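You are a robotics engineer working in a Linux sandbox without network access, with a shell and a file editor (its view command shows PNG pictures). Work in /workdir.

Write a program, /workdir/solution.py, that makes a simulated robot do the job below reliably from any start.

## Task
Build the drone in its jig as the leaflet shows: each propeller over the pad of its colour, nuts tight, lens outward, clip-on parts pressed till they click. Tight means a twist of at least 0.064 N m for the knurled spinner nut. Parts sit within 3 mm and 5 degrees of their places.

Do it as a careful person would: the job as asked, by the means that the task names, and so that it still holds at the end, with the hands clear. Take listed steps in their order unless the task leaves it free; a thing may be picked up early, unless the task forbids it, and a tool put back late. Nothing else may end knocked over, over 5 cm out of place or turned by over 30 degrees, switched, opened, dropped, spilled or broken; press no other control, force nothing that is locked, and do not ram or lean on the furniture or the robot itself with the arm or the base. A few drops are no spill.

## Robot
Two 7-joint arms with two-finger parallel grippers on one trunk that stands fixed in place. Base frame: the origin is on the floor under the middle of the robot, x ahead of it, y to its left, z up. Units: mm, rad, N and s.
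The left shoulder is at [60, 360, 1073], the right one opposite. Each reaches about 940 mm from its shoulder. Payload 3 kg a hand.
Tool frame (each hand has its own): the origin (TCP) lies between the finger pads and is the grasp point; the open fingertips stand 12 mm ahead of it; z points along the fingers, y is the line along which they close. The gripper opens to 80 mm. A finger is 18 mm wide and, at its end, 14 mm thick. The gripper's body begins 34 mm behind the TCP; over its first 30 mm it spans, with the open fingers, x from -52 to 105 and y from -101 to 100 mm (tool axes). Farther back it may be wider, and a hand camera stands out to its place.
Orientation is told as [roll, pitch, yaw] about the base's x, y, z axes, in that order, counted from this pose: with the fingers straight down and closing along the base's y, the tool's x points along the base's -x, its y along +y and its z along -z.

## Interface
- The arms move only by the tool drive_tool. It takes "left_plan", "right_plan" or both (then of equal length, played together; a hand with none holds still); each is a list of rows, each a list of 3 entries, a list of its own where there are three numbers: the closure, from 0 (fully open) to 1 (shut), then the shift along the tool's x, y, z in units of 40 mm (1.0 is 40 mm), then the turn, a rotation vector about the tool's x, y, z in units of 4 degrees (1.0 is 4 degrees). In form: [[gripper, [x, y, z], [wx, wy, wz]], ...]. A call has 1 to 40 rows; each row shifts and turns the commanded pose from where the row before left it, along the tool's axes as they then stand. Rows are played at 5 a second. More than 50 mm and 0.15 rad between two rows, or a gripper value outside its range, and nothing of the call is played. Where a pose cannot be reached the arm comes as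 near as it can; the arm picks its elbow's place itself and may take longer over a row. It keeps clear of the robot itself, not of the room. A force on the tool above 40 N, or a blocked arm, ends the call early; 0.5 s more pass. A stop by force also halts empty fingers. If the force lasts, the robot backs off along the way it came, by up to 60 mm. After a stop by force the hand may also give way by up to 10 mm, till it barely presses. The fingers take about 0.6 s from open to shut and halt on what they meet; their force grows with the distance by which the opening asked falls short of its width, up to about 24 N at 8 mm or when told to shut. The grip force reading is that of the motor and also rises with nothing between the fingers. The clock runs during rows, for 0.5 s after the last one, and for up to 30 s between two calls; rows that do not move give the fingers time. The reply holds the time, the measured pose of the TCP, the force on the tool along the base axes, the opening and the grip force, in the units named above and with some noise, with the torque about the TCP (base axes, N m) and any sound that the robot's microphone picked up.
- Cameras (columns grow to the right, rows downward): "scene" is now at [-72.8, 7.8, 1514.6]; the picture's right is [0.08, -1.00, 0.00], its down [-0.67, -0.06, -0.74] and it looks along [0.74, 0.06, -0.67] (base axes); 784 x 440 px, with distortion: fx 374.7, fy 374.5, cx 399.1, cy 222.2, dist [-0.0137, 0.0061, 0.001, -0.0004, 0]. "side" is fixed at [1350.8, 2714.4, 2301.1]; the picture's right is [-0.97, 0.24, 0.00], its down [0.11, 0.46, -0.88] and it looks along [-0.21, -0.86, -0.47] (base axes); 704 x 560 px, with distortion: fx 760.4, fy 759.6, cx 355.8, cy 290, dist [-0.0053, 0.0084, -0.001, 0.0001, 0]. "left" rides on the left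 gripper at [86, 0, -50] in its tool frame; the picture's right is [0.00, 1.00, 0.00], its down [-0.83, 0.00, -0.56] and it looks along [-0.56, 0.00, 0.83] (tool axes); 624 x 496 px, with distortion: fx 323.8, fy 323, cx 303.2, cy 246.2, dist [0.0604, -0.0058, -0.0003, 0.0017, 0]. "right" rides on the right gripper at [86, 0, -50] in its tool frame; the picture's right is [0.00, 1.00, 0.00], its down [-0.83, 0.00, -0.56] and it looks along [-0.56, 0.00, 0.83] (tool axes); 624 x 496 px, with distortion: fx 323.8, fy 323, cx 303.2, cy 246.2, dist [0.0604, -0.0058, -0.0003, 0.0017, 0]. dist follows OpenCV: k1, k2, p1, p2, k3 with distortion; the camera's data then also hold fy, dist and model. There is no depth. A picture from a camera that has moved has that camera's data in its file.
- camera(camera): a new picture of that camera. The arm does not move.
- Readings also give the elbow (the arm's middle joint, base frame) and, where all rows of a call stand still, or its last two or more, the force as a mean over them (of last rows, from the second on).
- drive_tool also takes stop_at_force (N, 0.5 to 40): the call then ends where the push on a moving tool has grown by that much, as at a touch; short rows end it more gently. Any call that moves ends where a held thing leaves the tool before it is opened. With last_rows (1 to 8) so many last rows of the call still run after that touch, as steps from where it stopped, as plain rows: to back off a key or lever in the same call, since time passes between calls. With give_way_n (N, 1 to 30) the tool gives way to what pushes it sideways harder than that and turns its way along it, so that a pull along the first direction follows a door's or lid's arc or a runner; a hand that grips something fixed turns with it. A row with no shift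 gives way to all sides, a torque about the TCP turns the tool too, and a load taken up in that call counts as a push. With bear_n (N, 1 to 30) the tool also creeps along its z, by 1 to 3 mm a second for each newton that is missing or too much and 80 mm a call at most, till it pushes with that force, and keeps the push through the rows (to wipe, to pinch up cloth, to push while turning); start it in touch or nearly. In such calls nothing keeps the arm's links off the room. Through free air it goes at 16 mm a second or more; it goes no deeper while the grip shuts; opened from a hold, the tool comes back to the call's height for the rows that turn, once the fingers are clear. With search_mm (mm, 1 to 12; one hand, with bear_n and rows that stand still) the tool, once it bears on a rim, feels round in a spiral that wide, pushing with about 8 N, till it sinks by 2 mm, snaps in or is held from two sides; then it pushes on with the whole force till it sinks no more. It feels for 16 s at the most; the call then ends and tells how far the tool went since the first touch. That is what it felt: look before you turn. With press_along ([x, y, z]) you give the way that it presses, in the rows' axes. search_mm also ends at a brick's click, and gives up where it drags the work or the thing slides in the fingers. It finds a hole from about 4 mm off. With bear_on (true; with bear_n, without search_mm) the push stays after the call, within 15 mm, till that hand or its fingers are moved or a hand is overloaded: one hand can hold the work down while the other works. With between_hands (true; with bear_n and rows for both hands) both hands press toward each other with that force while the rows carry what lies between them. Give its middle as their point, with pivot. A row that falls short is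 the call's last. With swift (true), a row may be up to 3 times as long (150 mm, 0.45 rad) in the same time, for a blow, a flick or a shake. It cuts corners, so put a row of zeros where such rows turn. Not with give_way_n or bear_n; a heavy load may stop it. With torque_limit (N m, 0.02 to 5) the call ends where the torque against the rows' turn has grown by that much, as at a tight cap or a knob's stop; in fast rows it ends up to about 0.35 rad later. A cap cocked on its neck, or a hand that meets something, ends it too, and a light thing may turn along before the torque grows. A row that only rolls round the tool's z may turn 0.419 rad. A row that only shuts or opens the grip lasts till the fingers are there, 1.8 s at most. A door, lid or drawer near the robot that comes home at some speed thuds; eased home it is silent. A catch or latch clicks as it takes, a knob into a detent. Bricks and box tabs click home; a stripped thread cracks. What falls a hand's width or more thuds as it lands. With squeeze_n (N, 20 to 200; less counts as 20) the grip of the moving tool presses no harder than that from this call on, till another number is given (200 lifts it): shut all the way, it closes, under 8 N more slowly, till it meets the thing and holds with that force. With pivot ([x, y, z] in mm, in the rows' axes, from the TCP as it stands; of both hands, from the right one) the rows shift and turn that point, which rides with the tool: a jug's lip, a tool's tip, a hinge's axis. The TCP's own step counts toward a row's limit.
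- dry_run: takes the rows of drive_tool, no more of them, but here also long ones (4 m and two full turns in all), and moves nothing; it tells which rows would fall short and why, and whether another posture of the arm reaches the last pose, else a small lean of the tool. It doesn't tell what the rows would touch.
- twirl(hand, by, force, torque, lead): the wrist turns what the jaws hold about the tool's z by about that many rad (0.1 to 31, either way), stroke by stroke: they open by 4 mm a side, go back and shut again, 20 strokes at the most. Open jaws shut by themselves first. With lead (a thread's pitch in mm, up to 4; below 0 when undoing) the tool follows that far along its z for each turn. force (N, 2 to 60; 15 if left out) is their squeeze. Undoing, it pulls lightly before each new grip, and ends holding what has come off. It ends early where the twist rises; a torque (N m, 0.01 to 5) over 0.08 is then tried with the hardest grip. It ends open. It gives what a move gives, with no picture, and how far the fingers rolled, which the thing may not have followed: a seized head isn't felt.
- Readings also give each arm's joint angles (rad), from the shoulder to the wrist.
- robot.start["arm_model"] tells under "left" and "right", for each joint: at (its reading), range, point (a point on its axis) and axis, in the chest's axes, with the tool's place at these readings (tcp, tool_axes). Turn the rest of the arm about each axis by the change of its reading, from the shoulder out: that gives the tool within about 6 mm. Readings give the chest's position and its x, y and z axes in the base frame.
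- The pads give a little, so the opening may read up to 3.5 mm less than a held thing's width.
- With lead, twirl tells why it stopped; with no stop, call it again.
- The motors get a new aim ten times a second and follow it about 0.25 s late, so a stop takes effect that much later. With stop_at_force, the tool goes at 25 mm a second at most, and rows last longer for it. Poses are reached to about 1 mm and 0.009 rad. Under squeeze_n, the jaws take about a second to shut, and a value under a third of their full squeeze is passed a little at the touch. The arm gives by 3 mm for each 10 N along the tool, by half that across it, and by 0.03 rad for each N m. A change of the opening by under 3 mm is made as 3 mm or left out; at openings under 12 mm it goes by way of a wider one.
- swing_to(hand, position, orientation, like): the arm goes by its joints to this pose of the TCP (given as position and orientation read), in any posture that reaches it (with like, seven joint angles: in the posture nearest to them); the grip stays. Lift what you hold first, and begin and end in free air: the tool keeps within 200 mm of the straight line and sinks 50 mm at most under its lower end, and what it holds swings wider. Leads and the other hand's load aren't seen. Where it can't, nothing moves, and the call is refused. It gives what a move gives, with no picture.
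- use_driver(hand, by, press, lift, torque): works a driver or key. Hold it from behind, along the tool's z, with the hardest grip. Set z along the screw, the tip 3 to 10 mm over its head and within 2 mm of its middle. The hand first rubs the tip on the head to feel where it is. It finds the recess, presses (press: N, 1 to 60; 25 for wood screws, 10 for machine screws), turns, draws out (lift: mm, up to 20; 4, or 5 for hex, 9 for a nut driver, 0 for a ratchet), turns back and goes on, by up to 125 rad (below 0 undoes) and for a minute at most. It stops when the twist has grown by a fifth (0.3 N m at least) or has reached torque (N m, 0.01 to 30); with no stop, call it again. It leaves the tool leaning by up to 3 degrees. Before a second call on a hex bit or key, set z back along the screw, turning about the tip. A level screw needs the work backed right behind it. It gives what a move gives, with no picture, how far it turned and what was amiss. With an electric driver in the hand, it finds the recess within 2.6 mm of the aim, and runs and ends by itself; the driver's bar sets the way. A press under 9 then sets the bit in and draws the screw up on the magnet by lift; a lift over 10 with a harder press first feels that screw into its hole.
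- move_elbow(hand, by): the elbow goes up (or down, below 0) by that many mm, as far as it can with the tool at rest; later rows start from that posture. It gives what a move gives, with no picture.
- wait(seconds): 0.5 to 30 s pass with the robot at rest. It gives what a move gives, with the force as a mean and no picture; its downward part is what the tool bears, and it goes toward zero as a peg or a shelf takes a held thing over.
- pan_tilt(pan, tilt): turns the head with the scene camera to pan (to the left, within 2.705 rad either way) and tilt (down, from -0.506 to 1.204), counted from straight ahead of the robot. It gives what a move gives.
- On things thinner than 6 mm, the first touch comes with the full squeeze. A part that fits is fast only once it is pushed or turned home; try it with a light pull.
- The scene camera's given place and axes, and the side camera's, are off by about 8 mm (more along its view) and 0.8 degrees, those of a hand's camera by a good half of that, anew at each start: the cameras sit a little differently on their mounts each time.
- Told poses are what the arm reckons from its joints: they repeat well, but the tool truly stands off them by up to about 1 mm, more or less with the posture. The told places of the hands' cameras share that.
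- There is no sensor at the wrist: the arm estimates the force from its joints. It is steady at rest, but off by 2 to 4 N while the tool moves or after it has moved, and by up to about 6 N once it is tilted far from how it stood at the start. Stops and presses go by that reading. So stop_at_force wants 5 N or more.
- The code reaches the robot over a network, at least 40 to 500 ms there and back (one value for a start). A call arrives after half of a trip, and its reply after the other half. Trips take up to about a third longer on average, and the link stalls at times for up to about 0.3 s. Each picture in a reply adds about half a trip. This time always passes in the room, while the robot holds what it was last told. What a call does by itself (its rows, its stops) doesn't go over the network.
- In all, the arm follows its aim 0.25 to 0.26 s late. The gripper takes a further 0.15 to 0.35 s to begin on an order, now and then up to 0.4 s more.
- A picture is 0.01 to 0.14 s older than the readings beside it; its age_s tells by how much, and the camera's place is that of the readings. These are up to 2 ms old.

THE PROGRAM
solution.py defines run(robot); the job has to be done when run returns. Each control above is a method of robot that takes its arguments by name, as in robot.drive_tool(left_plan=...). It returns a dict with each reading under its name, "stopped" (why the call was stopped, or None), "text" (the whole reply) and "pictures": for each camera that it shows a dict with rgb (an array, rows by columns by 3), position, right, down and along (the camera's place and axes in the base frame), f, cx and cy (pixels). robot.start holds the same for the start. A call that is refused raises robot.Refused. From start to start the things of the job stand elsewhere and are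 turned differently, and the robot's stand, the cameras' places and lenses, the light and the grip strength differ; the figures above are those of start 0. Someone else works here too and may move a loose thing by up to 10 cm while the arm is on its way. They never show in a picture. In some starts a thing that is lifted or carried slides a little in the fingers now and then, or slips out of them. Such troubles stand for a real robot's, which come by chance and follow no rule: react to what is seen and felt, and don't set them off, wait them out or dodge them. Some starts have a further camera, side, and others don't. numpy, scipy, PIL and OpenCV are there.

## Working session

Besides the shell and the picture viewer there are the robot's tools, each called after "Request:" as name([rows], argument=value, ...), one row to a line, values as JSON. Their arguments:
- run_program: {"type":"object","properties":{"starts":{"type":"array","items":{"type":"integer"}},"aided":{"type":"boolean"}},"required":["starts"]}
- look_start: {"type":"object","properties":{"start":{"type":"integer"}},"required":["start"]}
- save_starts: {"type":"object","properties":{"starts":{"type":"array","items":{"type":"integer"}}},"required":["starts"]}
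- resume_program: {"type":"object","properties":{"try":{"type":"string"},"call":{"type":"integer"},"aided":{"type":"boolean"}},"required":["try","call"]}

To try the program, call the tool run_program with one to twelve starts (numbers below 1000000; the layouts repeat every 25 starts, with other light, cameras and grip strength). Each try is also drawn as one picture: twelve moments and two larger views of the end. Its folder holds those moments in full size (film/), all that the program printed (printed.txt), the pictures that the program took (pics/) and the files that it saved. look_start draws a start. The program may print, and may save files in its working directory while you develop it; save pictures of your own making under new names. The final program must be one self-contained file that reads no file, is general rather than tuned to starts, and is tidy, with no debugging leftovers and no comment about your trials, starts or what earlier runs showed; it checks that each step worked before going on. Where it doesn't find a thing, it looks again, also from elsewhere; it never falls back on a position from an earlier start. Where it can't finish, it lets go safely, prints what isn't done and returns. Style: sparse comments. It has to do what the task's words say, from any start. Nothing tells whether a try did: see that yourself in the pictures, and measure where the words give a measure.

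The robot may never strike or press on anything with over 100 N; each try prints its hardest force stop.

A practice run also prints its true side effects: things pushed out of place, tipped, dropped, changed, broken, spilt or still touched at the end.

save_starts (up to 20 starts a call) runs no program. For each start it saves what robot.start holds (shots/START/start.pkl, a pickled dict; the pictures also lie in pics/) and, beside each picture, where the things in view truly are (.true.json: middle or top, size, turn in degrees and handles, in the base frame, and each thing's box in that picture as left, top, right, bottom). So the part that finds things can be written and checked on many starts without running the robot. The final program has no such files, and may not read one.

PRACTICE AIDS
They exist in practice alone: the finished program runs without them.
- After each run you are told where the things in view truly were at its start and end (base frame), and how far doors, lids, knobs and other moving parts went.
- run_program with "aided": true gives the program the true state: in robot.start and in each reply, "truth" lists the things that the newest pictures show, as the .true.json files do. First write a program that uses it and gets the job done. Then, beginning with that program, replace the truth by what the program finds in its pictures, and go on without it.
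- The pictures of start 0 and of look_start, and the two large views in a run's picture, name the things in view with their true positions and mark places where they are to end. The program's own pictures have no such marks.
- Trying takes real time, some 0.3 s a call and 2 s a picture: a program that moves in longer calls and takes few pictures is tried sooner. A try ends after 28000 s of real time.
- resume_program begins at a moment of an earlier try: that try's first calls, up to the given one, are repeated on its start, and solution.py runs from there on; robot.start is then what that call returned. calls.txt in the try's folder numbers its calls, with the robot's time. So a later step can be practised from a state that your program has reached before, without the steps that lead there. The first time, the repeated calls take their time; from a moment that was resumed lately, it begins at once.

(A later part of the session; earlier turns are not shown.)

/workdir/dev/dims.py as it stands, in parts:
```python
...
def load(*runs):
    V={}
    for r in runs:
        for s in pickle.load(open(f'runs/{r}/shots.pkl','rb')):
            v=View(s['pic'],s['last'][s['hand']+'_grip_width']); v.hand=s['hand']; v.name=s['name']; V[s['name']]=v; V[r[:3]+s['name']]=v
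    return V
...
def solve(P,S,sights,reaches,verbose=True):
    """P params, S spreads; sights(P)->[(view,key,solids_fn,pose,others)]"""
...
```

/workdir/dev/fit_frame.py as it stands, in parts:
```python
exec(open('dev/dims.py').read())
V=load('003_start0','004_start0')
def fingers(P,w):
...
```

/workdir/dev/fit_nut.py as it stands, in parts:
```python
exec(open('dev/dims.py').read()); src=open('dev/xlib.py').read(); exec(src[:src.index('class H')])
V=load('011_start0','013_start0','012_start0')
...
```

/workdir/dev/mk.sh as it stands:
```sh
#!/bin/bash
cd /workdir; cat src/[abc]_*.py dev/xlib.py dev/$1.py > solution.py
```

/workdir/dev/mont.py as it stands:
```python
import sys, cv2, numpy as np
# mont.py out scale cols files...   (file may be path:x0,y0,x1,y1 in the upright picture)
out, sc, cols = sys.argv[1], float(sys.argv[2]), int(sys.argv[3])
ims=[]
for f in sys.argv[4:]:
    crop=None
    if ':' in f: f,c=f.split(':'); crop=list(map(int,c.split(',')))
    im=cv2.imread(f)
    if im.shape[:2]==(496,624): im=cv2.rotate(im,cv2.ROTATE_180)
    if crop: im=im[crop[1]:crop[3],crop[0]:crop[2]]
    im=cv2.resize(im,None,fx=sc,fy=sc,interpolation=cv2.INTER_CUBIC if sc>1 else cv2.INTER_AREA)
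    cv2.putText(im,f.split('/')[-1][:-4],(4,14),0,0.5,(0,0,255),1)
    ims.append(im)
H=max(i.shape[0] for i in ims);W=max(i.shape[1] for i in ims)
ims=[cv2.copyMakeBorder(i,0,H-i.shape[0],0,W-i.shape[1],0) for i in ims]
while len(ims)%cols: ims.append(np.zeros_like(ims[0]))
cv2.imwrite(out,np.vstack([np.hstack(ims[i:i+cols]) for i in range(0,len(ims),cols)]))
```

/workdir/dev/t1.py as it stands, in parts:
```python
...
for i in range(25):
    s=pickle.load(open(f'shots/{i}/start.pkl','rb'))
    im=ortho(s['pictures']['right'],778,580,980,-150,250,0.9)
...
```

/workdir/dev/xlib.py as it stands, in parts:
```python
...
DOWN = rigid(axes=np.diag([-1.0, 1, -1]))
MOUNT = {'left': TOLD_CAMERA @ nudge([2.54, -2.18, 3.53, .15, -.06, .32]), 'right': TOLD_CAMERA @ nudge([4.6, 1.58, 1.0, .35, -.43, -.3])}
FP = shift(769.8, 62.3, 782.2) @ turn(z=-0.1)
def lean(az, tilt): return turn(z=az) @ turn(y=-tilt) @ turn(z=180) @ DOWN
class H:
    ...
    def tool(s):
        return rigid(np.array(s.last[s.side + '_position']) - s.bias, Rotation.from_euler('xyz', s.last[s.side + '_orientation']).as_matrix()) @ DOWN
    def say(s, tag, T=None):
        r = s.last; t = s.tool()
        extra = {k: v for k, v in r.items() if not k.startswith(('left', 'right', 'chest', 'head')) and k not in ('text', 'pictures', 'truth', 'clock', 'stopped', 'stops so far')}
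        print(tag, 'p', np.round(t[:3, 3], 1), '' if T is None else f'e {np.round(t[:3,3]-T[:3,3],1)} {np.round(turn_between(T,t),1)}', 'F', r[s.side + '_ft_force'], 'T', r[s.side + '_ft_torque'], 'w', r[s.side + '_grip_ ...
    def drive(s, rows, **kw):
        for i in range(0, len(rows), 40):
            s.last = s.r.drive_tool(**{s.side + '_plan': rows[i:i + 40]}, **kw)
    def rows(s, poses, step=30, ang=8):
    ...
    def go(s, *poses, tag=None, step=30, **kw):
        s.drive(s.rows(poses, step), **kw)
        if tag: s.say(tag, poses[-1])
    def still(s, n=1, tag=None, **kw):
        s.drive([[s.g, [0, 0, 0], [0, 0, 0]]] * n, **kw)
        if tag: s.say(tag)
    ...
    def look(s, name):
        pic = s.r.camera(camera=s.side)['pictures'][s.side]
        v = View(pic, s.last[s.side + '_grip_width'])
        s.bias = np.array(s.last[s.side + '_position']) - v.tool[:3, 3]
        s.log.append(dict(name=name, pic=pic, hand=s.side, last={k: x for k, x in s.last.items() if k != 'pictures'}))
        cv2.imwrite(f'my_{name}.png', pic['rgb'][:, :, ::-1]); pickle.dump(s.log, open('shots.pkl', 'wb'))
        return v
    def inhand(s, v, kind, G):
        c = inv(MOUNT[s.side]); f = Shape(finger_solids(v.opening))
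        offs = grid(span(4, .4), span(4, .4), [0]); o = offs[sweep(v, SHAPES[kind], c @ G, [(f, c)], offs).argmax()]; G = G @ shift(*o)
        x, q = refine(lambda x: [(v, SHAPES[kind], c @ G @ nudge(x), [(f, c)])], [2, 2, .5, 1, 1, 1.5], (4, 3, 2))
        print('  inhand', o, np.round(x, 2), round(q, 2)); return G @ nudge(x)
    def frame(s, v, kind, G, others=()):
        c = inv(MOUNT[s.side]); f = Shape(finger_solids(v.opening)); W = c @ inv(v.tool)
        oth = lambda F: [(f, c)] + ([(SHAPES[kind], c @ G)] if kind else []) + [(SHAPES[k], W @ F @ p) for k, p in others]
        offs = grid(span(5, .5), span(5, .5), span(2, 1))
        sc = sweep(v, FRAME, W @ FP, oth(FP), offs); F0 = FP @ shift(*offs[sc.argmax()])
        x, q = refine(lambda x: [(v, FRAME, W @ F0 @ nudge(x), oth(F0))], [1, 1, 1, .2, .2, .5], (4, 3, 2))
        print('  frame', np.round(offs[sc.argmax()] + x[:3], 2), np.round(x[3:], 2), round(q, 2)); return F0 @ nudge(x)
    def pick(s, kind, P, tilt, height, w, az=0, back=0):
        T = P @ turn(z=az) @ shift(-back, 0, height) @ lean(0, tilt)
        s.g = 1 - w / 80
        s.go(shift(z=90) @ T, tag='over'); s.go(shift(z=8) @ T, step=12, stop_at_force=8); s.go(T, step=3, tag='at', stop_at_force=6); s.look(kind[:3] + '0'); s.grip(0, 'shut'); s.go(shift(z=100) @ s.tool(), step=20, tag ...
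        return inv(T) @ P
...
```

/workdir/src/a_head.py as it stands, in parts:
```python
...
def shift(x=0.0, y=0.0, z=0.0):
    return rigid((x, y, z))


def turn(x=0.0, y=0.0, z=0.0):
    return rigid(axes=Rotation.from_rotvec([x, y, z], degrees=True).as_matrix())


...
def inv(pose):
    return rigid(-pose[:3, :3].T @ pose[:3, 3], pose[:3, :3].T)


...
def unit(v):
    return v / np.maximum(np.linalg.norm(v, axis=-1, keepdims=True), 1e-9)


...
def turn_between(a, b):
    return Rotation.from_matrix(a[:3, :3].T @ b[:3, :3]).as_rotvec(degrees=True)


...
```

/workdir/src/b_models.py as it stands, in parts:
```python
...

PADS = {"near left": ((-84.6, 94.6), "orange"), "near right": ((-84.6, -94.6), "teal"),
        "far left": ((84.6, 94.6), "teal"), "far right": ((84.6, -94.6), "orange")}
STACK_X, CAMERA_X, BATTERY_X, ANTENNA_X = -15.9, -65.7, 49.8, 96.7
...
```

```bash
cd /workdir; cat runs/014_start0/printed.txt | cut -c1-200; r=runs/014_start0;  python3 dev/mont.py v/a.png 2 4 $r/my_n1.png:200,20,440,260 $r/my_n2.png:200,20,440,260 $r/my_k2.png:200,20,440,260 $r/my_k5.png:200,20,440,260 $r/my_k8.png:200,20,440,260 $r/my_k11.png:200,20,440,260 $r/my_n3.png:200,120,440,360
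```

```text
flip p [600.3 250.6 930.4] e [0.3 0.6 0.4] [-0.1 -0.1  0. ] F [-0.6, -0.9, 0.6] T [0.03, -0.2, -0.03] w 80.0 0.1 q7 -2.532  
over p [612.8 293.5 853.6] e [ 0.  -0.5  0.4] [0.3 0.2 0.2] F [-0.4, -0.9, 0.7] T [0.02, -0.07, -0.09] w 32.0 0.0 q7 -2.391  
at p [612.9 293.7 763.3] e [ 0.1 -0.3  0.1] [ 0.   0.1 -0.1] F [0.6, -1.6, 1.3] T [0.01, 0.03, 0.07] w 32.0 0.1 q7 -2.334  
shut p [613.1 293.9 763.7]  F [0.6, -1.7, 1.3] T [0.01, 0.03, 0.08] w 15.2 24.2 q7 -2.334  
up p [613.2 293.7 863.6] e [ 0.1 -0.2 -0.1] [0. 0. 0.] F [-0.4, -1.0, -0.4] T [0.06, -0.03, -0.04] w 15.2 24.2 q7 -2.388  
hover p [685.  157.5 841.3] e [-0.3  0.5  0.6] [ 0.2 -0.  -0.5] F [-0.3, -1.4, 1.0] T [0.06, -0.03, 0.01] w 15.2 23.9 q7 1.34  
  inhand [-2.4  0.   0. ] [ 0.08 -0.06  0.08 -0.01 -0.02 -0.  ] 0.74
  frame [-0.69 -0.95  1.  ] [-0.02  0.02  0.02] 0.85
aim p [684.5 153.2 836.1] e [ 0.6 -0.7 -0.6] [-0.3  0.2  0. ] F [-1.0, -0.2, 0.4] T [-0.05, 0.03, 0.0] w 15.2 24.4 q7 1.335  
down p [683.9 154.4 830.7] e [0.  0.5 4. ] [ 0.2 -0.   0. ] F [1.4, -1.0, 3.0] T [-0.07, 0.04, 0.1] w 15.2 24.0 q7 1.333  
0 turned 31.3 z 3.3 F [0.1, 0.8, 1.6] None T [0.04, -0.01, 0.07] w 15.1 24.1 q7 -2.4 None None
clock: 31.3
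left_position: [685.3, 156.6, 828.7]
left_orientation: [-0.002, 0.007, -2.973]
left_ft_force: [0.1, 0.8, 1.6]
left_ft_torque: [0.04, -0.01, 0.07]
left_grip_width: 15.1
left_grasp_force: 24.1
left_joint angles: [-0.077, 0.709, 0.429, 1.772, -0.417, 0.747, -2.4]
left_elbow: [324.0, 346.1, 1264.1]
right_position: [559.6, -419.7, 949.5]
right_orientation: [0.0, 0.0, 0.0]
right_ft_force: [-0.5, 1.2, -1.3]
right_ft_torque: [-0.13, 0.04, -0.23]
right_grip_width: 80.0
right_grasp_force: 0.0
right_joint angles: [-0.058, 0.042, -0.061, 2.361, 0.003, 0.738, -0.12]
right_elbow: [154.9, -371.0, 1385.0]
left joints allow a turn about the tool's z of: [1.571, -5.236]
chest position: [-0.1, 0.0, 1073.2]
chest axes: [[1.0, 0.0, 0.0], [0.0, 1.0, 0.0], [0.0, 0.0, 1.0]]
head pan, tilt: [0.086, 0.731]
   still 32.5 z 3.3 F [0.4, 0.9, 1.7] [0.38, 0.98, 1.65] T [0.03, -0.02, 0.05] w 15.1 23.9 q7 -2.4 None None
   open  34.1 z 2.0 F [-0.5, -0.8, 0.4] [-0.3, -0.24, 0.79] T [0.08, -0.01, 0.06] w 24.1 0.1 q7 -2.389 None None
   back  37.9 z 2.3 F [0.0, -1.6, -0.4] None T [0.1, -0.09, 0.03] w 15.2 23.8 q7 1.33 None None
1 turned 40.5 z 1.8 F [1.9, 1.8, 1.6] None T [0.0, 0.01, 0.09] w 15.2 23.9 q7 -2.396 None None
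   still 41.7 z 1.8 F [1.3, 2.5, 1.8] [1.28, 2.5, 1.72] T [-0.01, -0.01, 0.09] w 15.2 23.9 q7 -2.396 None None
   open  43.7 z 1.9 F [-0.1, -0.9, 0.3] [-0.25, -0.66, 0.31] T [-0.04, -0.05, 0.02] w 24.2 0.1 q7 -2.4 None None
   back  47.2 z 0.8 F [-0.1, -1.2, -0.2] None T [0.06, -0.04, 0.04] w 14.6 23.3 q7 1.332 None None
2 turned 49.8 z 1.5 F [3.2, 2.6, -0.1] None T [-0.23, 0.07, 0.03] w 14.6 23.9 q7 -2.393 None None
   still 51.0 z 1.5 F [2.8, 3.3, 0.0] [2.89, 3.29, -0.04] T [-0.23, 0.06, 0.04] w 14.6 23.9 q7 -2.391 None None
   open  53.0 z 1.8 F [-1.0, 0.6, -0.6] [-1.01, 0.81, -0.71] T [-0.26, -0.06, 0.08] w 24.4 0.1 q7 -2.396 None None
   back  56.7 z 0.3 F [0.4, -0.9, -0.5] None T [-0.06, -0.02, 0.0] w 15.3 24.3 q7 1.33 None None
3 turned 59.3 z 0.0 F [-1.2, 1.2, 0.0] None T [-0.01, -0.14, 0.02] w 14.6 24.1 q7 -2.379 None None
   still 60.7 z -0.1 F [-0.1, 0.7, 0.7] [-0.42, 0.73, 0.65] T [-0.05, -0.15, -0.01] w 14.6 24.2 q7 -2.377 None None
   open  62.1 z -0.6 F [-0.2, -0.9, -1.1] [-0.36, -0.28, -0.44] T [0.06, -0.07, -0.01] w 24.6 0.2 q7 -2.375 None None
   back  65.7 z -0.3 F [0.0, -0.4, 0.1] None T [-0.02, 0.03, 0.01] w 15.3 23.8 q7 1.328 None None
4 turned 68.3 z -1.0 F [3.7, 1.1, -0.5] None T [0.03, -0.08, 0.02] w 15.3 24.2 q7 -2.391 None None
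   still 69.5 z -1.0 F [3.7, 2.0, -0.5] [3.78, 1.91, -0.45] T [0.01, -0.09, 0.0] w 15.3 24.5 q7 -2.391 None None
   open  71.3 z -0.8 F [-0.8, -1.5, -0.2] [-0.69, -1.31, -0.29] T [0.0, -0.11, 0.0] w 24.3 0.0 q7 -2.391 None None
   back  74.8 z -1.6 F [-0.7, 0.1, 0.0] None T [-0.12, -0.05, 0.07] w 15.3 24.2 q7 1.33 None None
5 turned 77.4 z -2.1 F [4.0, 1.8, 0.3] None T [-0.06, 0.0, -0.02] w 15.2 23.8 q7 -2.388 None None
   still 78.6 z -2.1 F [3.5, 2.2, 0.4] [3.59, 2.07, 0.3] T [-0.09, 0.01, -0.03] w 15.2 24.4 q7 -2.386 None None
   open  80.6 z -1.9 F [-0.8, -0.9, 0.5] [-0.77, -0.55, 0.48] T [-0.12, 0.03, -0.01] w 24.2 0.0 q7 -2.389 None None
   back  84.3 z -2.5 F [1.2, -1.4, 0.2] None T [-0.05, 0.06, -0.12] w 14.6 24.1 q7 1.342 None None
6 turned 86.9 z -2.7 F [3.0, -0.3, -0.6] None T [0.13, -0.07, -0.07] w 14.6 23.9 q7 -2.374 None None
   still 88.1 z -2.7 F [2.8, -0.1, -0.8] [2.9, 0.01, -0.72] T [0.13, -0.08, -0.07] w 14.6 23.9 q7 -2.372 None None
   open  90.1 z -2.5 F [-0.8, -1.8, -1.0] [-0.74, -1.6, -1.11] T [0.03, -0.08, 0.03] w 24.6 0.2 q7 -2.375 None None
   back  93.5 z -3.5 F [1.4, -0.6, -0.7] None T [-0.13, -0.03, 0.02] w 15.3 23.9 q7 1.358 None None
7 turned 96.1 z -3.4 F [3.0, 2.0, -0.1] None T [-0.05, -0.11, 0.06] w 15.3 24.3 q7 -2.365 None None
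   still 97.3 z -3.4 F [2.6, 2.6, -0.1] [2.63, 2.56, -0.17] T [-0.07, -0.1, 0.07] w 15.3 23.8 q7 -2.363 None None
   open  99.7 z -3.0 F [-0.8, -0.8, -0.3] [-0.91, -0.55, -0.43] T [-0.05, -0.06, 0.04] w 24.3 0.0 q7 -2.37 None None
   back  103.1 z -4.5 F [-0.2, -1.1, 0.8] None T [0.04, -0.02, -0.08] w 15.2 24.1 q7 1.361 None None
8 turned 105.7 z -4.4 F [0.2, 2.1, 1.3] None T [0.09, -0.1, 0.02] w 15.2 24.1 q7 -2.354 None None
   still 106.8 z -4.4 F [0.3, 2.4, 1.1] [0.36, 2.52, 1.06] T [0.08, -0.09, 0.02] w 15.2 23.9 q7 -2.354 None None
   open  108.6 z -5.4 F [-0.5, -0.5, -0.1] [-0.17, 0.9, 0.34] T [0.01, 0.01, -0.02] w 24.2 0.0 q7 -2.351 None None
   back  112.4 z -5.3 F [1.3, 0.0, 1.6] None T [-0.01, 0.06, 0.06] w 14.6 23.9 q7 1.353 None None
9 turned 115.0 z -6.3 F [-2.2, 0.7, 1.2] None T [-0.01, 0.0, 0.05] w 14.6 24.1 q7 -2.349 None None
   still 116.2 z -6.3 F [-2.2, 1.2, 1.1] [-2.26, 1.33, 1.04] T [-0.04, 0.0, 0.06] w 14.6 23.7 q7 -2.349 None None
   open  117.8 z -6.4 F [-0.2, -0.7, -0.8] [-0.69, -0.2, -0.49] T [-0.05, 0.03, 0.03] w 24.6 0.1 q7 -2.349 None None
   back  121.4 z -6.4 F [0.5, -1.1, -0.1] None T [-0.12, -0.14, 0.07] w 15.3 23.9 q7 1.361 None None
10 turned 124.0 z -6.6 F [-5.8, 0.7, 1.7] None T [-0.07, -0.25, 0.08] w 15.0 23.8 q7 -2.349 None None
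   still 125.2 z -6.7 F [-6.6, 1.8, 2.1] [-6.19, 1.35, 1.72] T [-0.04, -0.24, 0.08] w 15.0 24.1 q7 -2.351 None None
   open  127.2 z -6.8 F [-1.3, -1.5, -0.7] [-1.43, -1.38, -0.73] T [-0.03, -0.21, -0.07] w 24.1 0.0 q7 -2.353 None None
   back  130.8 z -7.5 F [-0.5, -0.8, -0.3] None T [-0.12, -0.09, -0.1] w 15.3 24.2 q7 1.36 None None
11 turned 133.3 z -7.6 F [-6.1, 1.4, 3.2] None T [-0.05, -0.03, 0.17] w 15.2 23.7 q7 -2.347 None None
   still 134.5 z -7.6 F [-5.9, 2.1, 2.8] [-5.98, 2.0, 2.83] T [-0.08, 0.01, 0.12] w 15.2 24.2 q7 -2.349 None None
   open  136.3 z -7.6 F [0.1, -1.2, -0.4] [-0.19, -1.03, -0.41] T [-0.09, 0.05, 0.05] w 24.2 0.0 q7 -2.351 None None
   back  140.1 z -8.3 F [-0.2, -0.8, 0.1] None T [-0.01, -0.03, 0.06] w 15.9 24.3 q7 1.367 None None
twirl 151.1 z -8.2 F [-0.6, -0.2, 0.0] [-0.65, -0.23, -0.03] T [-0.11, -0.07, -0.09] w 25.6 0.1 q7 1.356 the twist at the wrist rose to the torque asked for None
0.017
```

View /workdir/v/a.png

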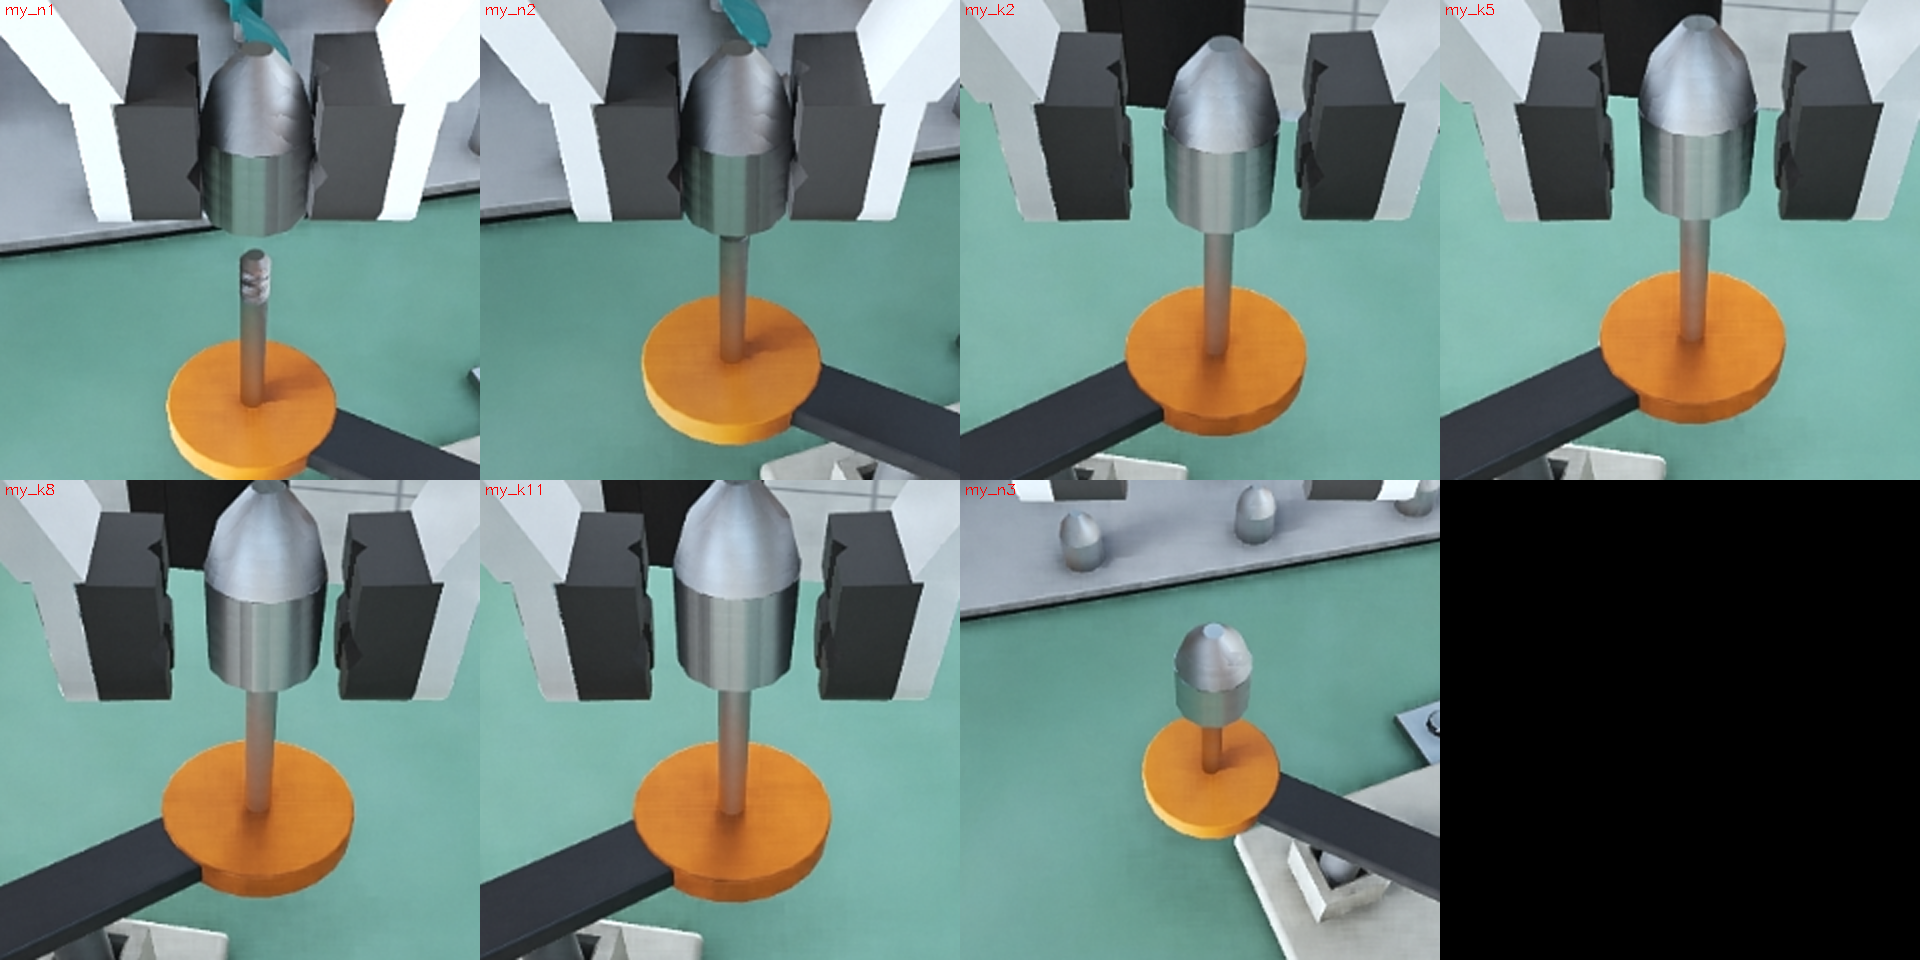

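```bash
cd /workdir
cat > dev/t8.py <<'EOF'
exec(open('dev/dims.py').read()); src=open('dev/xlib.py').read(); exec(src[:src.index('class H')])
def W(T,side):
    z=T[:3,2]; d=T[:3,3]-207*z-[60,360*(1 if side=='left' else -1),1073]; a=d@z; return np.hypot(a,np.linalg.norm(d-a*z)-88)
for pad,side in (('far left','left'),('far right','left'),('far right','right'),('near right','left'),('near right','right')):
    P=FP@shift(*PADS[pad][0],28.5+15); rad=np.degrees(np.arctan2(P[1,3]-360*(1 if side=='left' else -1),P[0,3]-60))
    for back in (0,4):
      out=[]
      for t in (0,10,15,20,25,30,35,40,45,50):
        ok=[a for a in range(-120,121) if W(P@lean(rad+a,t)@shift(z=-back),side)<707]
        out.append(f'{t}:{ok[-1] if ok else "-"}')
      print(pad,side,round(rad),back,' '.join(out))
EOF
python3 dev/t8.py; python3 - <<'EOF'
import pickle,numpy as np
s=pickle.load(open('/workdir/shots/0/start.pkl','rb'))
print([k for k in s]); import pprint; pprint.pprint(s['arm_model']['left'],width=200)
EOF
```

```text
far left left -14 0 0:- 10:37 15:56 20:63 25:67 30:69 35:71 40:71 45:71 50:71
far left left -14 4 0:- 10:40 15:57 20:64 25:68 30:70 35:71 40:72 45:72 50:72
far right left -26 0 0:- 10:- 15:- 20:- 25:- 30:- 35:4 40:24 45:31 50:35
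far right left -26 4 0:- 10:- 15:- 20:- 25:- 30:- 35:16 40:28 45:34 50:38
far right right 22 0 0:- 10:- 15:- 20:- 25:28 30:39 35:46 40:50 45:52 50:54
far right right 22 4 0:- 10:- 15:- 20:- 25:31 30:41 35:47 40:51 45:53 50:55
near right left -32 0 0:120 10:120 15:120 20:120 25:120 30:116 35:111 40:107 45:104 50:101
near right left -32 4 0:120 10:120 15:120 20:120 25:120 30:116 35:111 40:107 45:103 50:101
near right right 28 0 0:120 10:120 15:120 20:120 25:120 30:120 35:120 40:120 45:117 50:112
near right right 28 4 0:120 10:120 15:120 20:120 25:120 30:120 35:120 40:120 45:116 50:112
['stopped', 'text', 'clock', 'left_position', 'left_orientation', 'left_ft_force', 'left_ft_torque', 'left_grip_width', 'left_grasp_force', 'left_joint angles', 'left_elbow', 'right_position', 'right_orientation', 'right_ft_force', 'right_ft_torque', 'right_grip_width', 'right_grasp_force', 'right_joint angles', 'right_elbow', 'chest position', 'chest axes', 'head pan, tilt', 'pictures', 'arm_model']
{'at': [0.22585, 0.24138, 0.07522, 1.70693, -0.01798, 1.19311, 0.30578],
 'axis': [[0.0, 0.0, -1.0], [0.224, 0.9746, 0.0], [-0.233, 0.0535, -0.971], [0.2944, 0.9555, -0.0179], [-0.8867, 0.2801, 0.3679], [0.3007, 0.9537, -0.0013], [-0.0004, 0.0015, 1.0]],
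 'point': [[60.0, 360.0, 0.0], [60.0, 360.0, 0.0], [133.6, 343.1, 306.8], [210.1, 319.2, 287.2], [580.0, 204.0, 222.6], [580.0, 204.0, 222.6], [664.0, 177.3, 115.7]],
 'range': [[-2.86234, 2.86234], [-1.72788, 1.72788], [-2.86234, 2.86234], [0.10472, 3.03687], [-2.86234, 2.86234], [-0.57596, 3.12414], [-3.64774, 2.07694]],
 'slides': [False, False, False, False, False, False, False],
 'tcp': [664.0, 177.2, 15.7],
 'tool_axes': [[-1.0, -0.0003, -0.0004], [-0.0003, 1.0, -0.0015], [0.0004, -0.0015, -1.0]]}
```

```bash
cd /workdir; python3 dev/mont.py v/a.png 1.0 5 $(for i in $(seq 0 24); do echo shots/$i/pics/000_scene.png:200,80,600,340; done)
```

```text
(no output)
```

View /workdir/v/a.png

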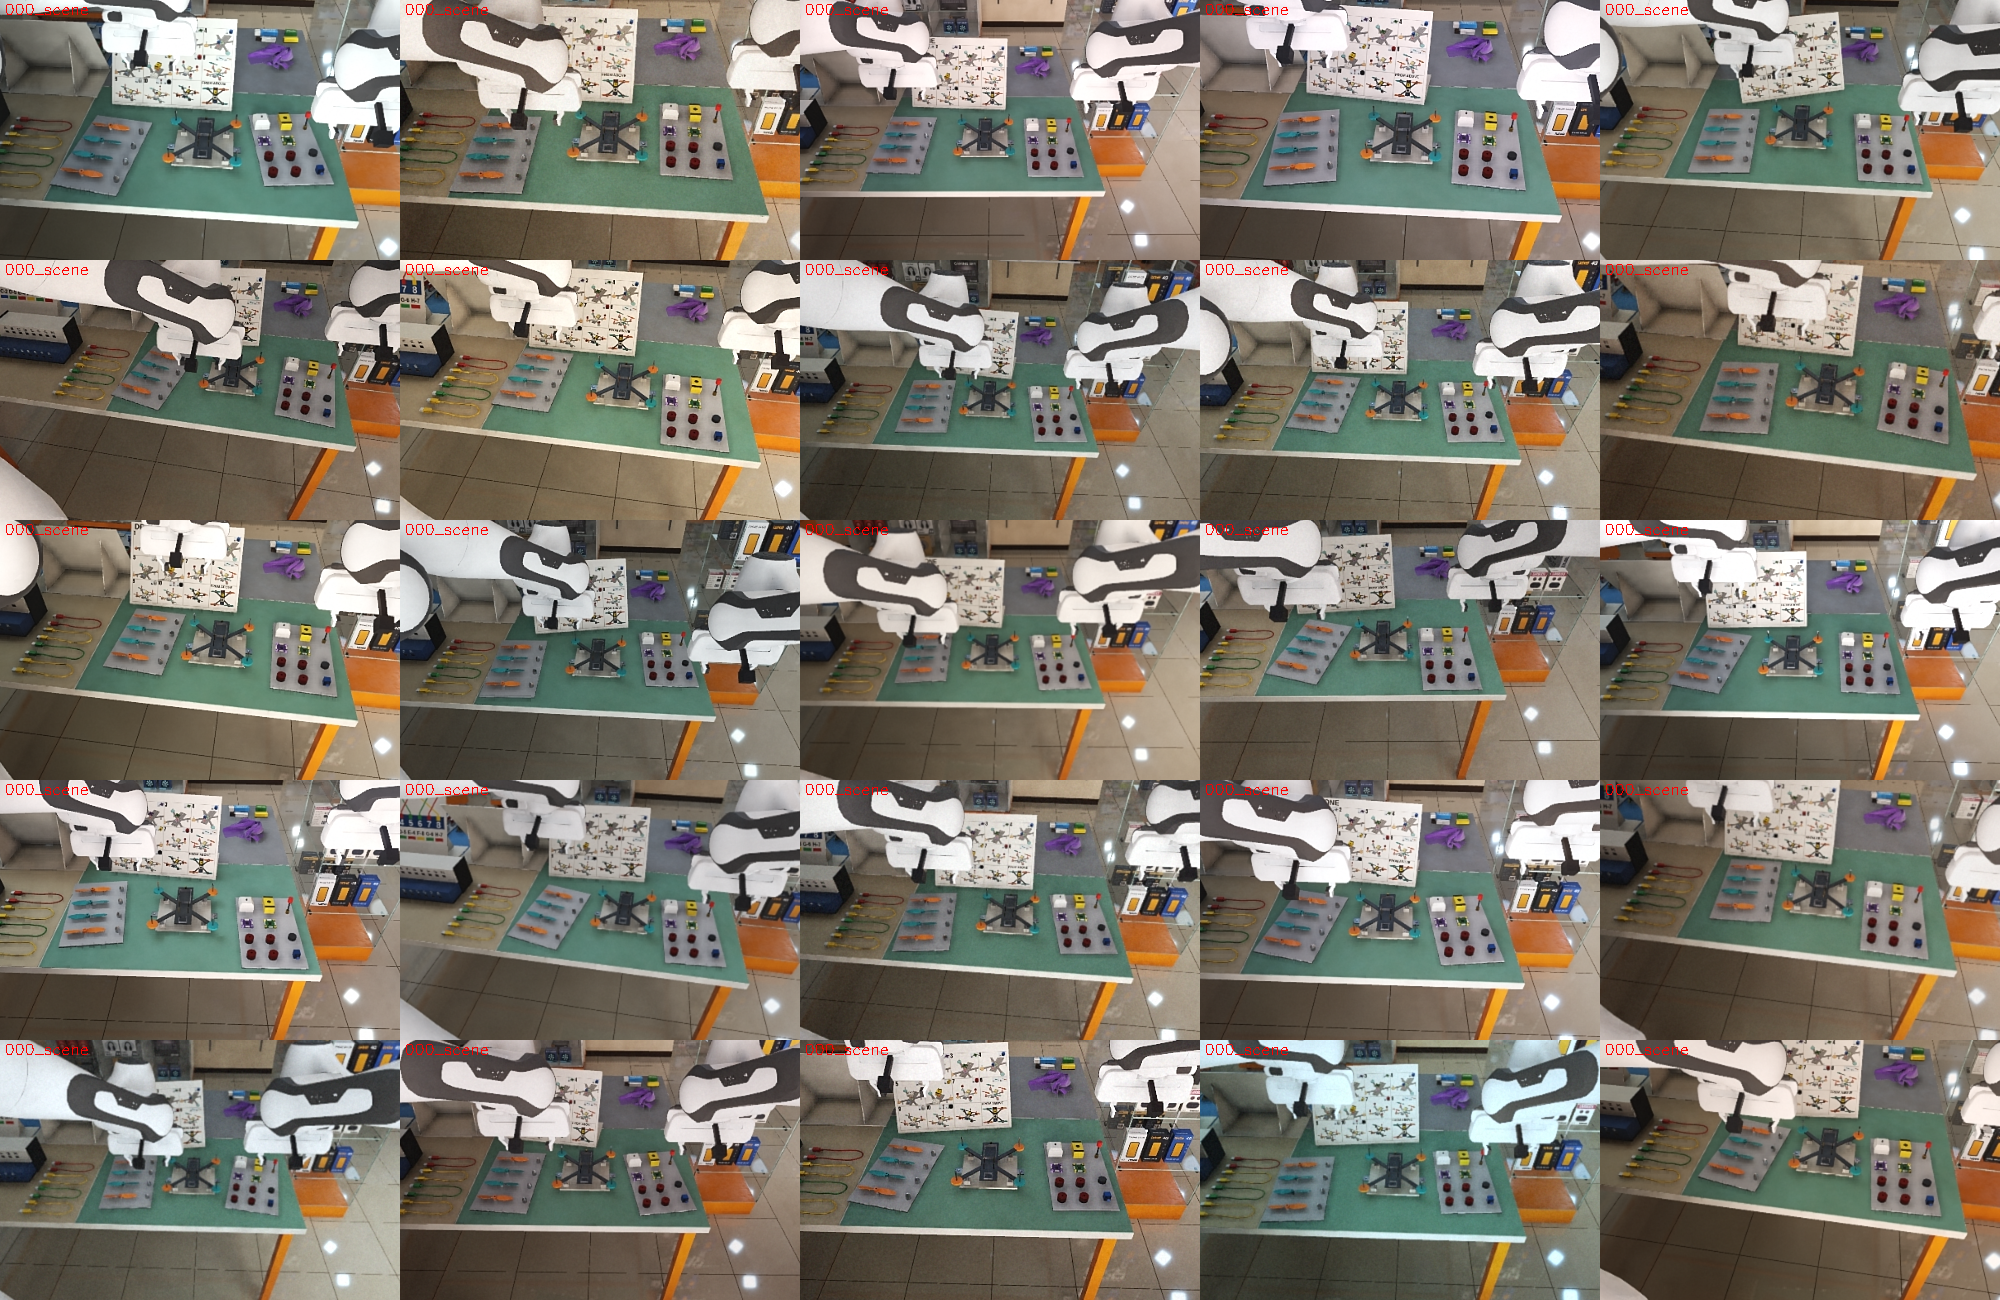

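```bash
cd /workdir; cat dev/geo.py; cat > dev/t9.py <<'EOF'
exec(open('dev/dims.py').read()); src=open('dev/xlib.py').read(); exec(src[:src.index('class H')])
V=load('003_start0')
def ray(n,x,y):
    v=V[n]; p=np.array([623-x/1.2,495-y/1.2]); q=cv2.undistortPoints(p[None,None],np.array([[v.focal[0],0,v.centre[0]],[0,v.focal[1],v.centre[1]],[0,0,1]]),v.dist)[0,0]
    C=v.tool@MOUNT[v.hand]; return C[:3,3],unit(C[:3,:3]@np.r_[q,1])
def tri(*rs):
    A=sum(np.eye(3)-np.outer(d,d) for o,d in rs); b=sum((np.eye(3)-np.outer(d,d))@o for o,d in rs); return np.linalg.solve(A,b).round(1)
print('BL',tri(ray('leaf0',74,347),ray('leaf1',34,477)))
print('BR',tri(ray('leaf0',472,347),ray('leaf1',615,475),ray('leaf2',469,471),ray('leaf3',459,447)))
print('TR',tri(ray('leaf0',479,40),ray('leaf2',469,65),ray('leaf3',459,22)))
print('TL',tri(ray('leaf0',40,40),ray('leaf1',32,57)))
import json,glob
names=set()
for f in glob.glob('shots/*/pics/*.true.json'):
    for t in json.load(open(f))['things']: names.add(t['name'])
print(names)
for i in range(25):
    s=pickle.load(open(f'shots/{i}/start.pkl','rb')); print(i,s['left_position'],s['left_orientation'],s['right_position'],s['right_orientation'],s['chest position'],list(s['pictures']),s['pictures']['left']['rgb'].shape,round(s['pictures']['left']['f']),round(s['pictures']['right']['f']))
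EOF
python3 dev/t9.py
```

```text
import numpy as np, cv2, pickle
def camR(p):
    R=np.array([p['right'],p['down'],p['along']],float).T
    u,_,vt=np.linalg.svd(R); return u@vt
def K(p): return np.array([[p['f'],0,p['cx']],[0,p['fy'],p['cy']],[0,0,1.]])
def rays(p,uv):
    n=cv2.undistortPoints(np.array(uv,float).reshape(-1,1,2),K(p),np.array(p['dist'],float)).reshape(-1,2)
    d=np.c_[n,np.ones(len(n))]@camR(p).T
    return d/np.linalg.norm(d,axis=1)[:,None]
def onz(p,uv,z):
    d=rays(p,uv); c=np.array(p['position'])
    return c+d*((z-c[2])/d[:,2])[:,None]
def proj(p,X):
    X=(np.array(X,float).reshape(-1,3)-p['position'])@camR(p)
    return cv2.projectPoints(X,np.zeros(3),np.zeros(3),K(p),np.array(p['dist'],float))[0].reshape(-1,2)
def tri(ps,uvs):
    A=np.zeros((3,3));b=np.zeros(3)
    for p,uv in zip(ps,uvs):
        d=rays(p,[uv])[0];M=np.eye(3)-np.outer(d,d);A+=M;b+=M@p['position']
    return np.linalg.solve(A,b)
def ortho(p,z,x0,x1,y0,y1,s=1.0):
    xs=np.arange(x1,x0,-1/s);ys=np.arange(y1,y0,-1/s)
    X,Y=np.meshgrid(xs,ys,indexing='ij')
    uv=proj(p,np.c_[X.ravel(),Y.ravel(),np.full(X.size,z)]).reshape(*X.shape,2).astype(np.float32)
    return cv2.remap(p['rgb'],uv[...,0],uv[...,1],cv2.INTER_LINEAR)
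BL [983.6 408.9 737.5]
BR [972.1 -21.6 743.3]
TR [1123.4  -22.2 1007.5]
TL [1079.9  365.  1007.3]
{'knurled spinner nut', 'propeller', 'power board', 'nose camera', 'canopy', 'motor', 'flight board'}
0 [664.1, 176.9, 1088.7] [-0.002, 0.0, 0.0] [509.3, -258.2, 1044.3] [0.0, 0.0, 0.0] [-0.1, 0.0, 1073.2] ['scene', 'right', 'left', 'side'] (496, 624, 3) 324 324
1 [537.2, 204.1, 1016.6] [0.004, -0.002, -0.003] [546.3, -272.5, 1076.5] [0.0, 0.002, 0.0] [0.0, 0.2, 1073.0] ['scene', 'right', 'left', 'side'] (496, 624, 3) 324 324
2 [619.8, 273.0, 1065.5] [0.0, 0.0, -0.002] [542.4, -269.5, 1077.0] [0.0, 0.0, -0.002] [0.1, -0.0, 1073.1] ['scene', 'right', 'left', 'side'] (496, 624, 3) 324 324
3 [628.8, 262.9, 1098.9] [0.0, 0.0, -0.002] [487.9, -255.5, 1092.2] [0.0, 0.0, -0.002] [-0.1, -0.1, 1072.9] ['scene', 'right', 'left', 'side'] (496, 624, 3) 324 324
4 [647.3, 168.0, 1056.1] [0.0, 0.0, -0.002] [480.5, -267.0, 1058.1] [0.0, 0.002, 0.0] [-0.0, 0.1, 1073.0] ['scene', 'right', 'left', 'side'] (496, 624, 3) 324 324
5 [501.4, 134.2, 1026.7] [-0.002, 0.0, 0.0] [573.4, -255.5, 1055.8] [0.0, 0.0, 0.0] [0.2, 0.0, 1072.9] ['scene', 'right', 'left', 'side'] (496, 624, 3) 324 324
6 [596.3, 271.7, 1058.9] [0.0, 0.0, 0.0] [570.5, -247.7, 1053.7] [0.0, 0.0, 0.002] [0.1, -0.2, 1072.9] ['scene', 'right', 'left', 'side'] (496, 624, 3) 324 324
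7 [565.8, 138.0, 1043.6] [0.0, 0.0, 0.0] [542.2, -265.0, 1037.0] [0.0, 0.0, -0.002] [0.0, 0.3, 1072.9] ['scene', 'right', 'left', 'side'] (496, 624, 3) 324 324
8 [654.2, 193.8, 1013.1] [0.0, 0.0, -0.001] [512.5, -235.0, 1062.8] [0.0, 0.0, 0.0] [0.0, -0.0, 1073.0] ['scene', 'right', 'left', 'side'] (496, 624, 3) 324 324
9 [577.9, 160.9, 1095.7] [0.0, 0.0, 0.0] [555.5, -320.0, 1097.1] [0.0, 0.0, 0.0] [0.1, -0.1, 1073.0] ['scene', 'right', 'left', 'side'] (496, 624, 3) 324 324
10 [663.4, 150.2, 1096.7] [0.0, 0.0, 0.0] [513.7, -238.2, 1083.2] [0.0, 0.0, 0.0] [-0.0, -0.0, 1073.1] ['scene', 'right', 'left', 'side'] (496, 624, 3) 324 324
11 [627.2, 163.2, 1021.4] [0.0, 0.0, 0.0] [452.4, -271.3, 1029.5] [0.0, 0.0, -0.002] [-0.0, 0.1, 1073.0] ['scene', 'right', 'left', 'side'] (496, 624, 3) 324 324
12 [503.2, 228.8, 1050.1] [0.0, 0.0, 0.0] [506.8, -224.2, 1080.8] [0.0, 0.0, 0.0] [-0.0, 0.0, 1073.1] ['scene', 'right', 'left', 'side'] (496, 624, 3) 324 324
13 [467.8, 222.3, 1113.1] [0.0, -0.002, 0.0] [607.4, -226.0, 1032.3] [0.0, 0.0, 0.0] [0.1, 0.0, 1073.0] ['scene', 'right', 'left', 'side'] (496, 624, 3) 324 324
14 [623.2, 228.5, 1117.6] [0.0, 0.0, 0.0] [546.4, -321.5, 1042.7] [0.0, 0.0, -0.001] [-0.1, 0.0, 1072.8] ['scene', 'right', 'left', 'side'] (496, 624, 3) 324 324
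15 [643.9, 218.5, 1025.6] [0.0, 0.0, 0.0] [575.8, -352.9, 1103.5] [0.0, 0.0, 0.0] [-0.1, -0.1, 1073.0] ['scene', 'right', 'left', 'side'] (496, 624, 3) 324 324
16 [593.0, 260.9, 1118.5] [0.0, 0.0, 0.0] [525.4, -194.4, 1055.5] [0.0, -0.001, 0.0] [-0.1, 0.0, 1072.8] ['scene', 'right', 'left', 'side'] (496, 624, 3) 324 324
17 [533.6, 241.3, 1084.7] [0.0, 0.0, 0.0] [571.1, -322.4, 1099.0] [0.0, 0.0, 0.0] [0.1, 0.0, 1073.2] ['scene', 'right', 'left', 'side'] (496, 624, 3) 324 324
18 [523.5, 217.4, 1059.3] [0.0, 0.0, -0.002] [583.9, -315.5, 1092.9] [0.0, 0.0, -0.002] [-0.1, -0.1, 1073.1] ['scene', 'right', 'left', 'side'] (496, 624, 3) 324 324
19 [640.3, 276.4, 1088.2] [-0.002, 0.0, 0.002] [486.3, -299.4, 1047.5] [0.0, 0.0, 0.0] [-0.0, 0.1, 1072.8] ['scene', 'right', 'left', 'side'] (496, 624, 3) 324 324
20 [544.3, 172.7, 1019.8] [0.0, 0.0, 0.0] [485.6, -186.1, 1078.0] [0.002, 0.002, -0.005] [-0.1, 0.1, 1073.0] ['scene', 'right', 'left', 'side'] (496, 624, 3) 324 324
21 [507.0, 175.6, 1079.8] [0.0, 0.0, -0.002] [535.2, -249.6, 1048.7] [0.0, 0.0, 0.0] [-0.1, -0.1, 1073.1] ['scene', 'right', 'left', 'side'] (496, 624, 3) 324 324
22 [624.6, 246.7, 1113.2] [0.0, 0.0, 0.0] [631.1, -290.4, 1065.7] [0.0, 0.0, 0.0] [-0.1, 0.0, 1072.9] ['scene', 'right', 'left', 'side'] (496, 624, 3) 324 324
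23 [611.6, 241.2, 1104.8] [-0.001, 0.0, 0.0] [584.5, -239.3, 1023.2] [0.0, 0.0, -0.002] [0.0, -0.0, 1073.0] ['scene', 'right', 'left', 'side'] (496, 624, 3) 324 324
24 [500.0, 216.2, 1056.7] [0.0, 0.002, -0.002] [585.4, -332.1, 1033.0] [0.0, 0.0, 0.0] [0.0, 0.0, 1073.2] ['scene', 'right', 'left'] (496, 624, 3) 324 324
```

```bash
cd /workdir
cat > dev/ex13.py <<'EOF'
def strokes(A, centre, tilt, a0, a1, n, h, per_call=2, step=8.3):
    pose = lambda az, dz: shift(*centre) @ shift(z=dz + h) @ lean(az, tilt) @ shift(z=-3.4)
    k = int(np.ceil((a0 - a1) / step)); az = np.linspace(a0, a1, k + 1); zero = [[0, 0, 0], [0, 0, 0]]; g = 1 - 24 / 80
    for i in range(n):
        dz = max(4.7 - 0.8 * A.turned / 360, 0)
        A.g = 1; rows = [[1] + zero] + A.rows([pose(a, dz - 0.8 * (a0 - a) / 360) for a in az[1:]], 30, 8.5)
        A.drive(rows); A.turned += a0 - a1
        r = A.last; T = pose(a1, dz)
        print(i, A.turned, r['clock'], 'e', np.round(A.tool()[:3, 3] - T[:3, 3], 1), np.round(turn_between(T, A.tool()), 1), 'F', r[A.side + '_ft_force'], 'T', r[A.side + '_ft_torque'], 'w', r[A.side + '_grip_width'], 'q', r[A.side + '_joint angles'][3:], r['stopped'], r.get('heard'))
        A.g = g
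        if i % 4 == 0 or i > n - 4: A.still(); A.look(f'{A.side[0]}{tilt}_{i}'); rows = []
        else: rows = [[g] + zero]
        A.drive(rows + A.rows([pose(a, dz) for a in az[::-1][1:]], 30, 8.5))
        T = pose(a0, dz); r = A.last
        print('     back', r['clock'], 'e', np.round(A.tool()[:3, 3] - T[:3, 3], 1), np.round(turn_between(T, A.tool()), 1), 'q', r[A.side + '_joint angles'][3:], r['stopped'], r.get('heard'))
        if r['stopped']: break
def run(robot):
    log = []; R = H(robot, 'right', log); L = H(robot, 'left', log)
    B = shift(450, -450, 1000); R.go(B @ turn(z=80) @ DOWN, B @ lean(-20, 0)); L.last = R.last
    L.still(); L.look('s')
    A = shift(600, 250, 930)
    L.go(A @ turn(z=-90) @ DOWN, A @ lean(10, 20), tag='flip')
    pad = lambda n, z=0.2: shift(*PADS[n][0], z)
    def nut(P, tilt, name, az):
        G = L.pick('nut', shift(*P) @ turn(z=0), tilt, 13 + 3.4 * np.cos(np.radians(tilt)), 32, back=3.4 * np.sin(np.radians(tilt)))
        seat = pad(name, 28.5) @ turn(z=az)
        L.go(shift(z=60) @ FP @ seat @ inv(G)); L.go(shift(z=15) @ FP @ seat @ inv(G), step=15, tag='hover'); L.still()
        v = L.look(name[-4:]); G = L.inhand(v, 'nut', G); F = L.frame(v, 'nut', G)
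        T = F @ seat @ inv(G)
        L.go(shift(z=10) @ T, tag='aim'); L.go(shift(z=3) @ T, step=2); L.say('down', T); L.look(name[-4:] + '2')
        return (F @ seat)[:3, 3]
    c = nut((682, 285, 748.2), 20, 'far left', 44); L.turned = 0
    strokes(L, c, 20, 44, -38, 12, 13)
    L.go(shift(z=70) @ L.tool()); L.go(A @ lean(0, 40))
    c = nut((612.8, 294, 748.2), 43, 'far right', 0); L.turned = 0
    strokes(L, c, 43, 0, -50, 5, 13)
    L.go(shift(z=70) @ L.tool()); L.go(shift(450, 450, 1000) @ lean(20, 0)); R.last = L.last; R.turned = L.turned
    R.g = 1 - 24 / 80
    T = FP @ pad('far right', 28.5 + 4 + 13) @ lean(48, 35) @ shift(z=-3.4)
    R.go(shift(700, -150, 950) @ lean(30, 35), shift(z=30) @ T); R.still(); v = R.look('r'); F = R.frame(v, None, None)
    c = (F @ pad('far right', 28.5))[:3, 3]
    R.go(shift(*c) @ shift(z=17) @ lean(48, 35) @ shift(z=-3.4), step=6, tag='at')
    strokes(R, c, 35, 48, -20, 34, 13)
    R.go(shift(z=70) @ R.tool()); R.look('end')
EOF
dev/mk.sh ex13
```

```text
(no output)
```

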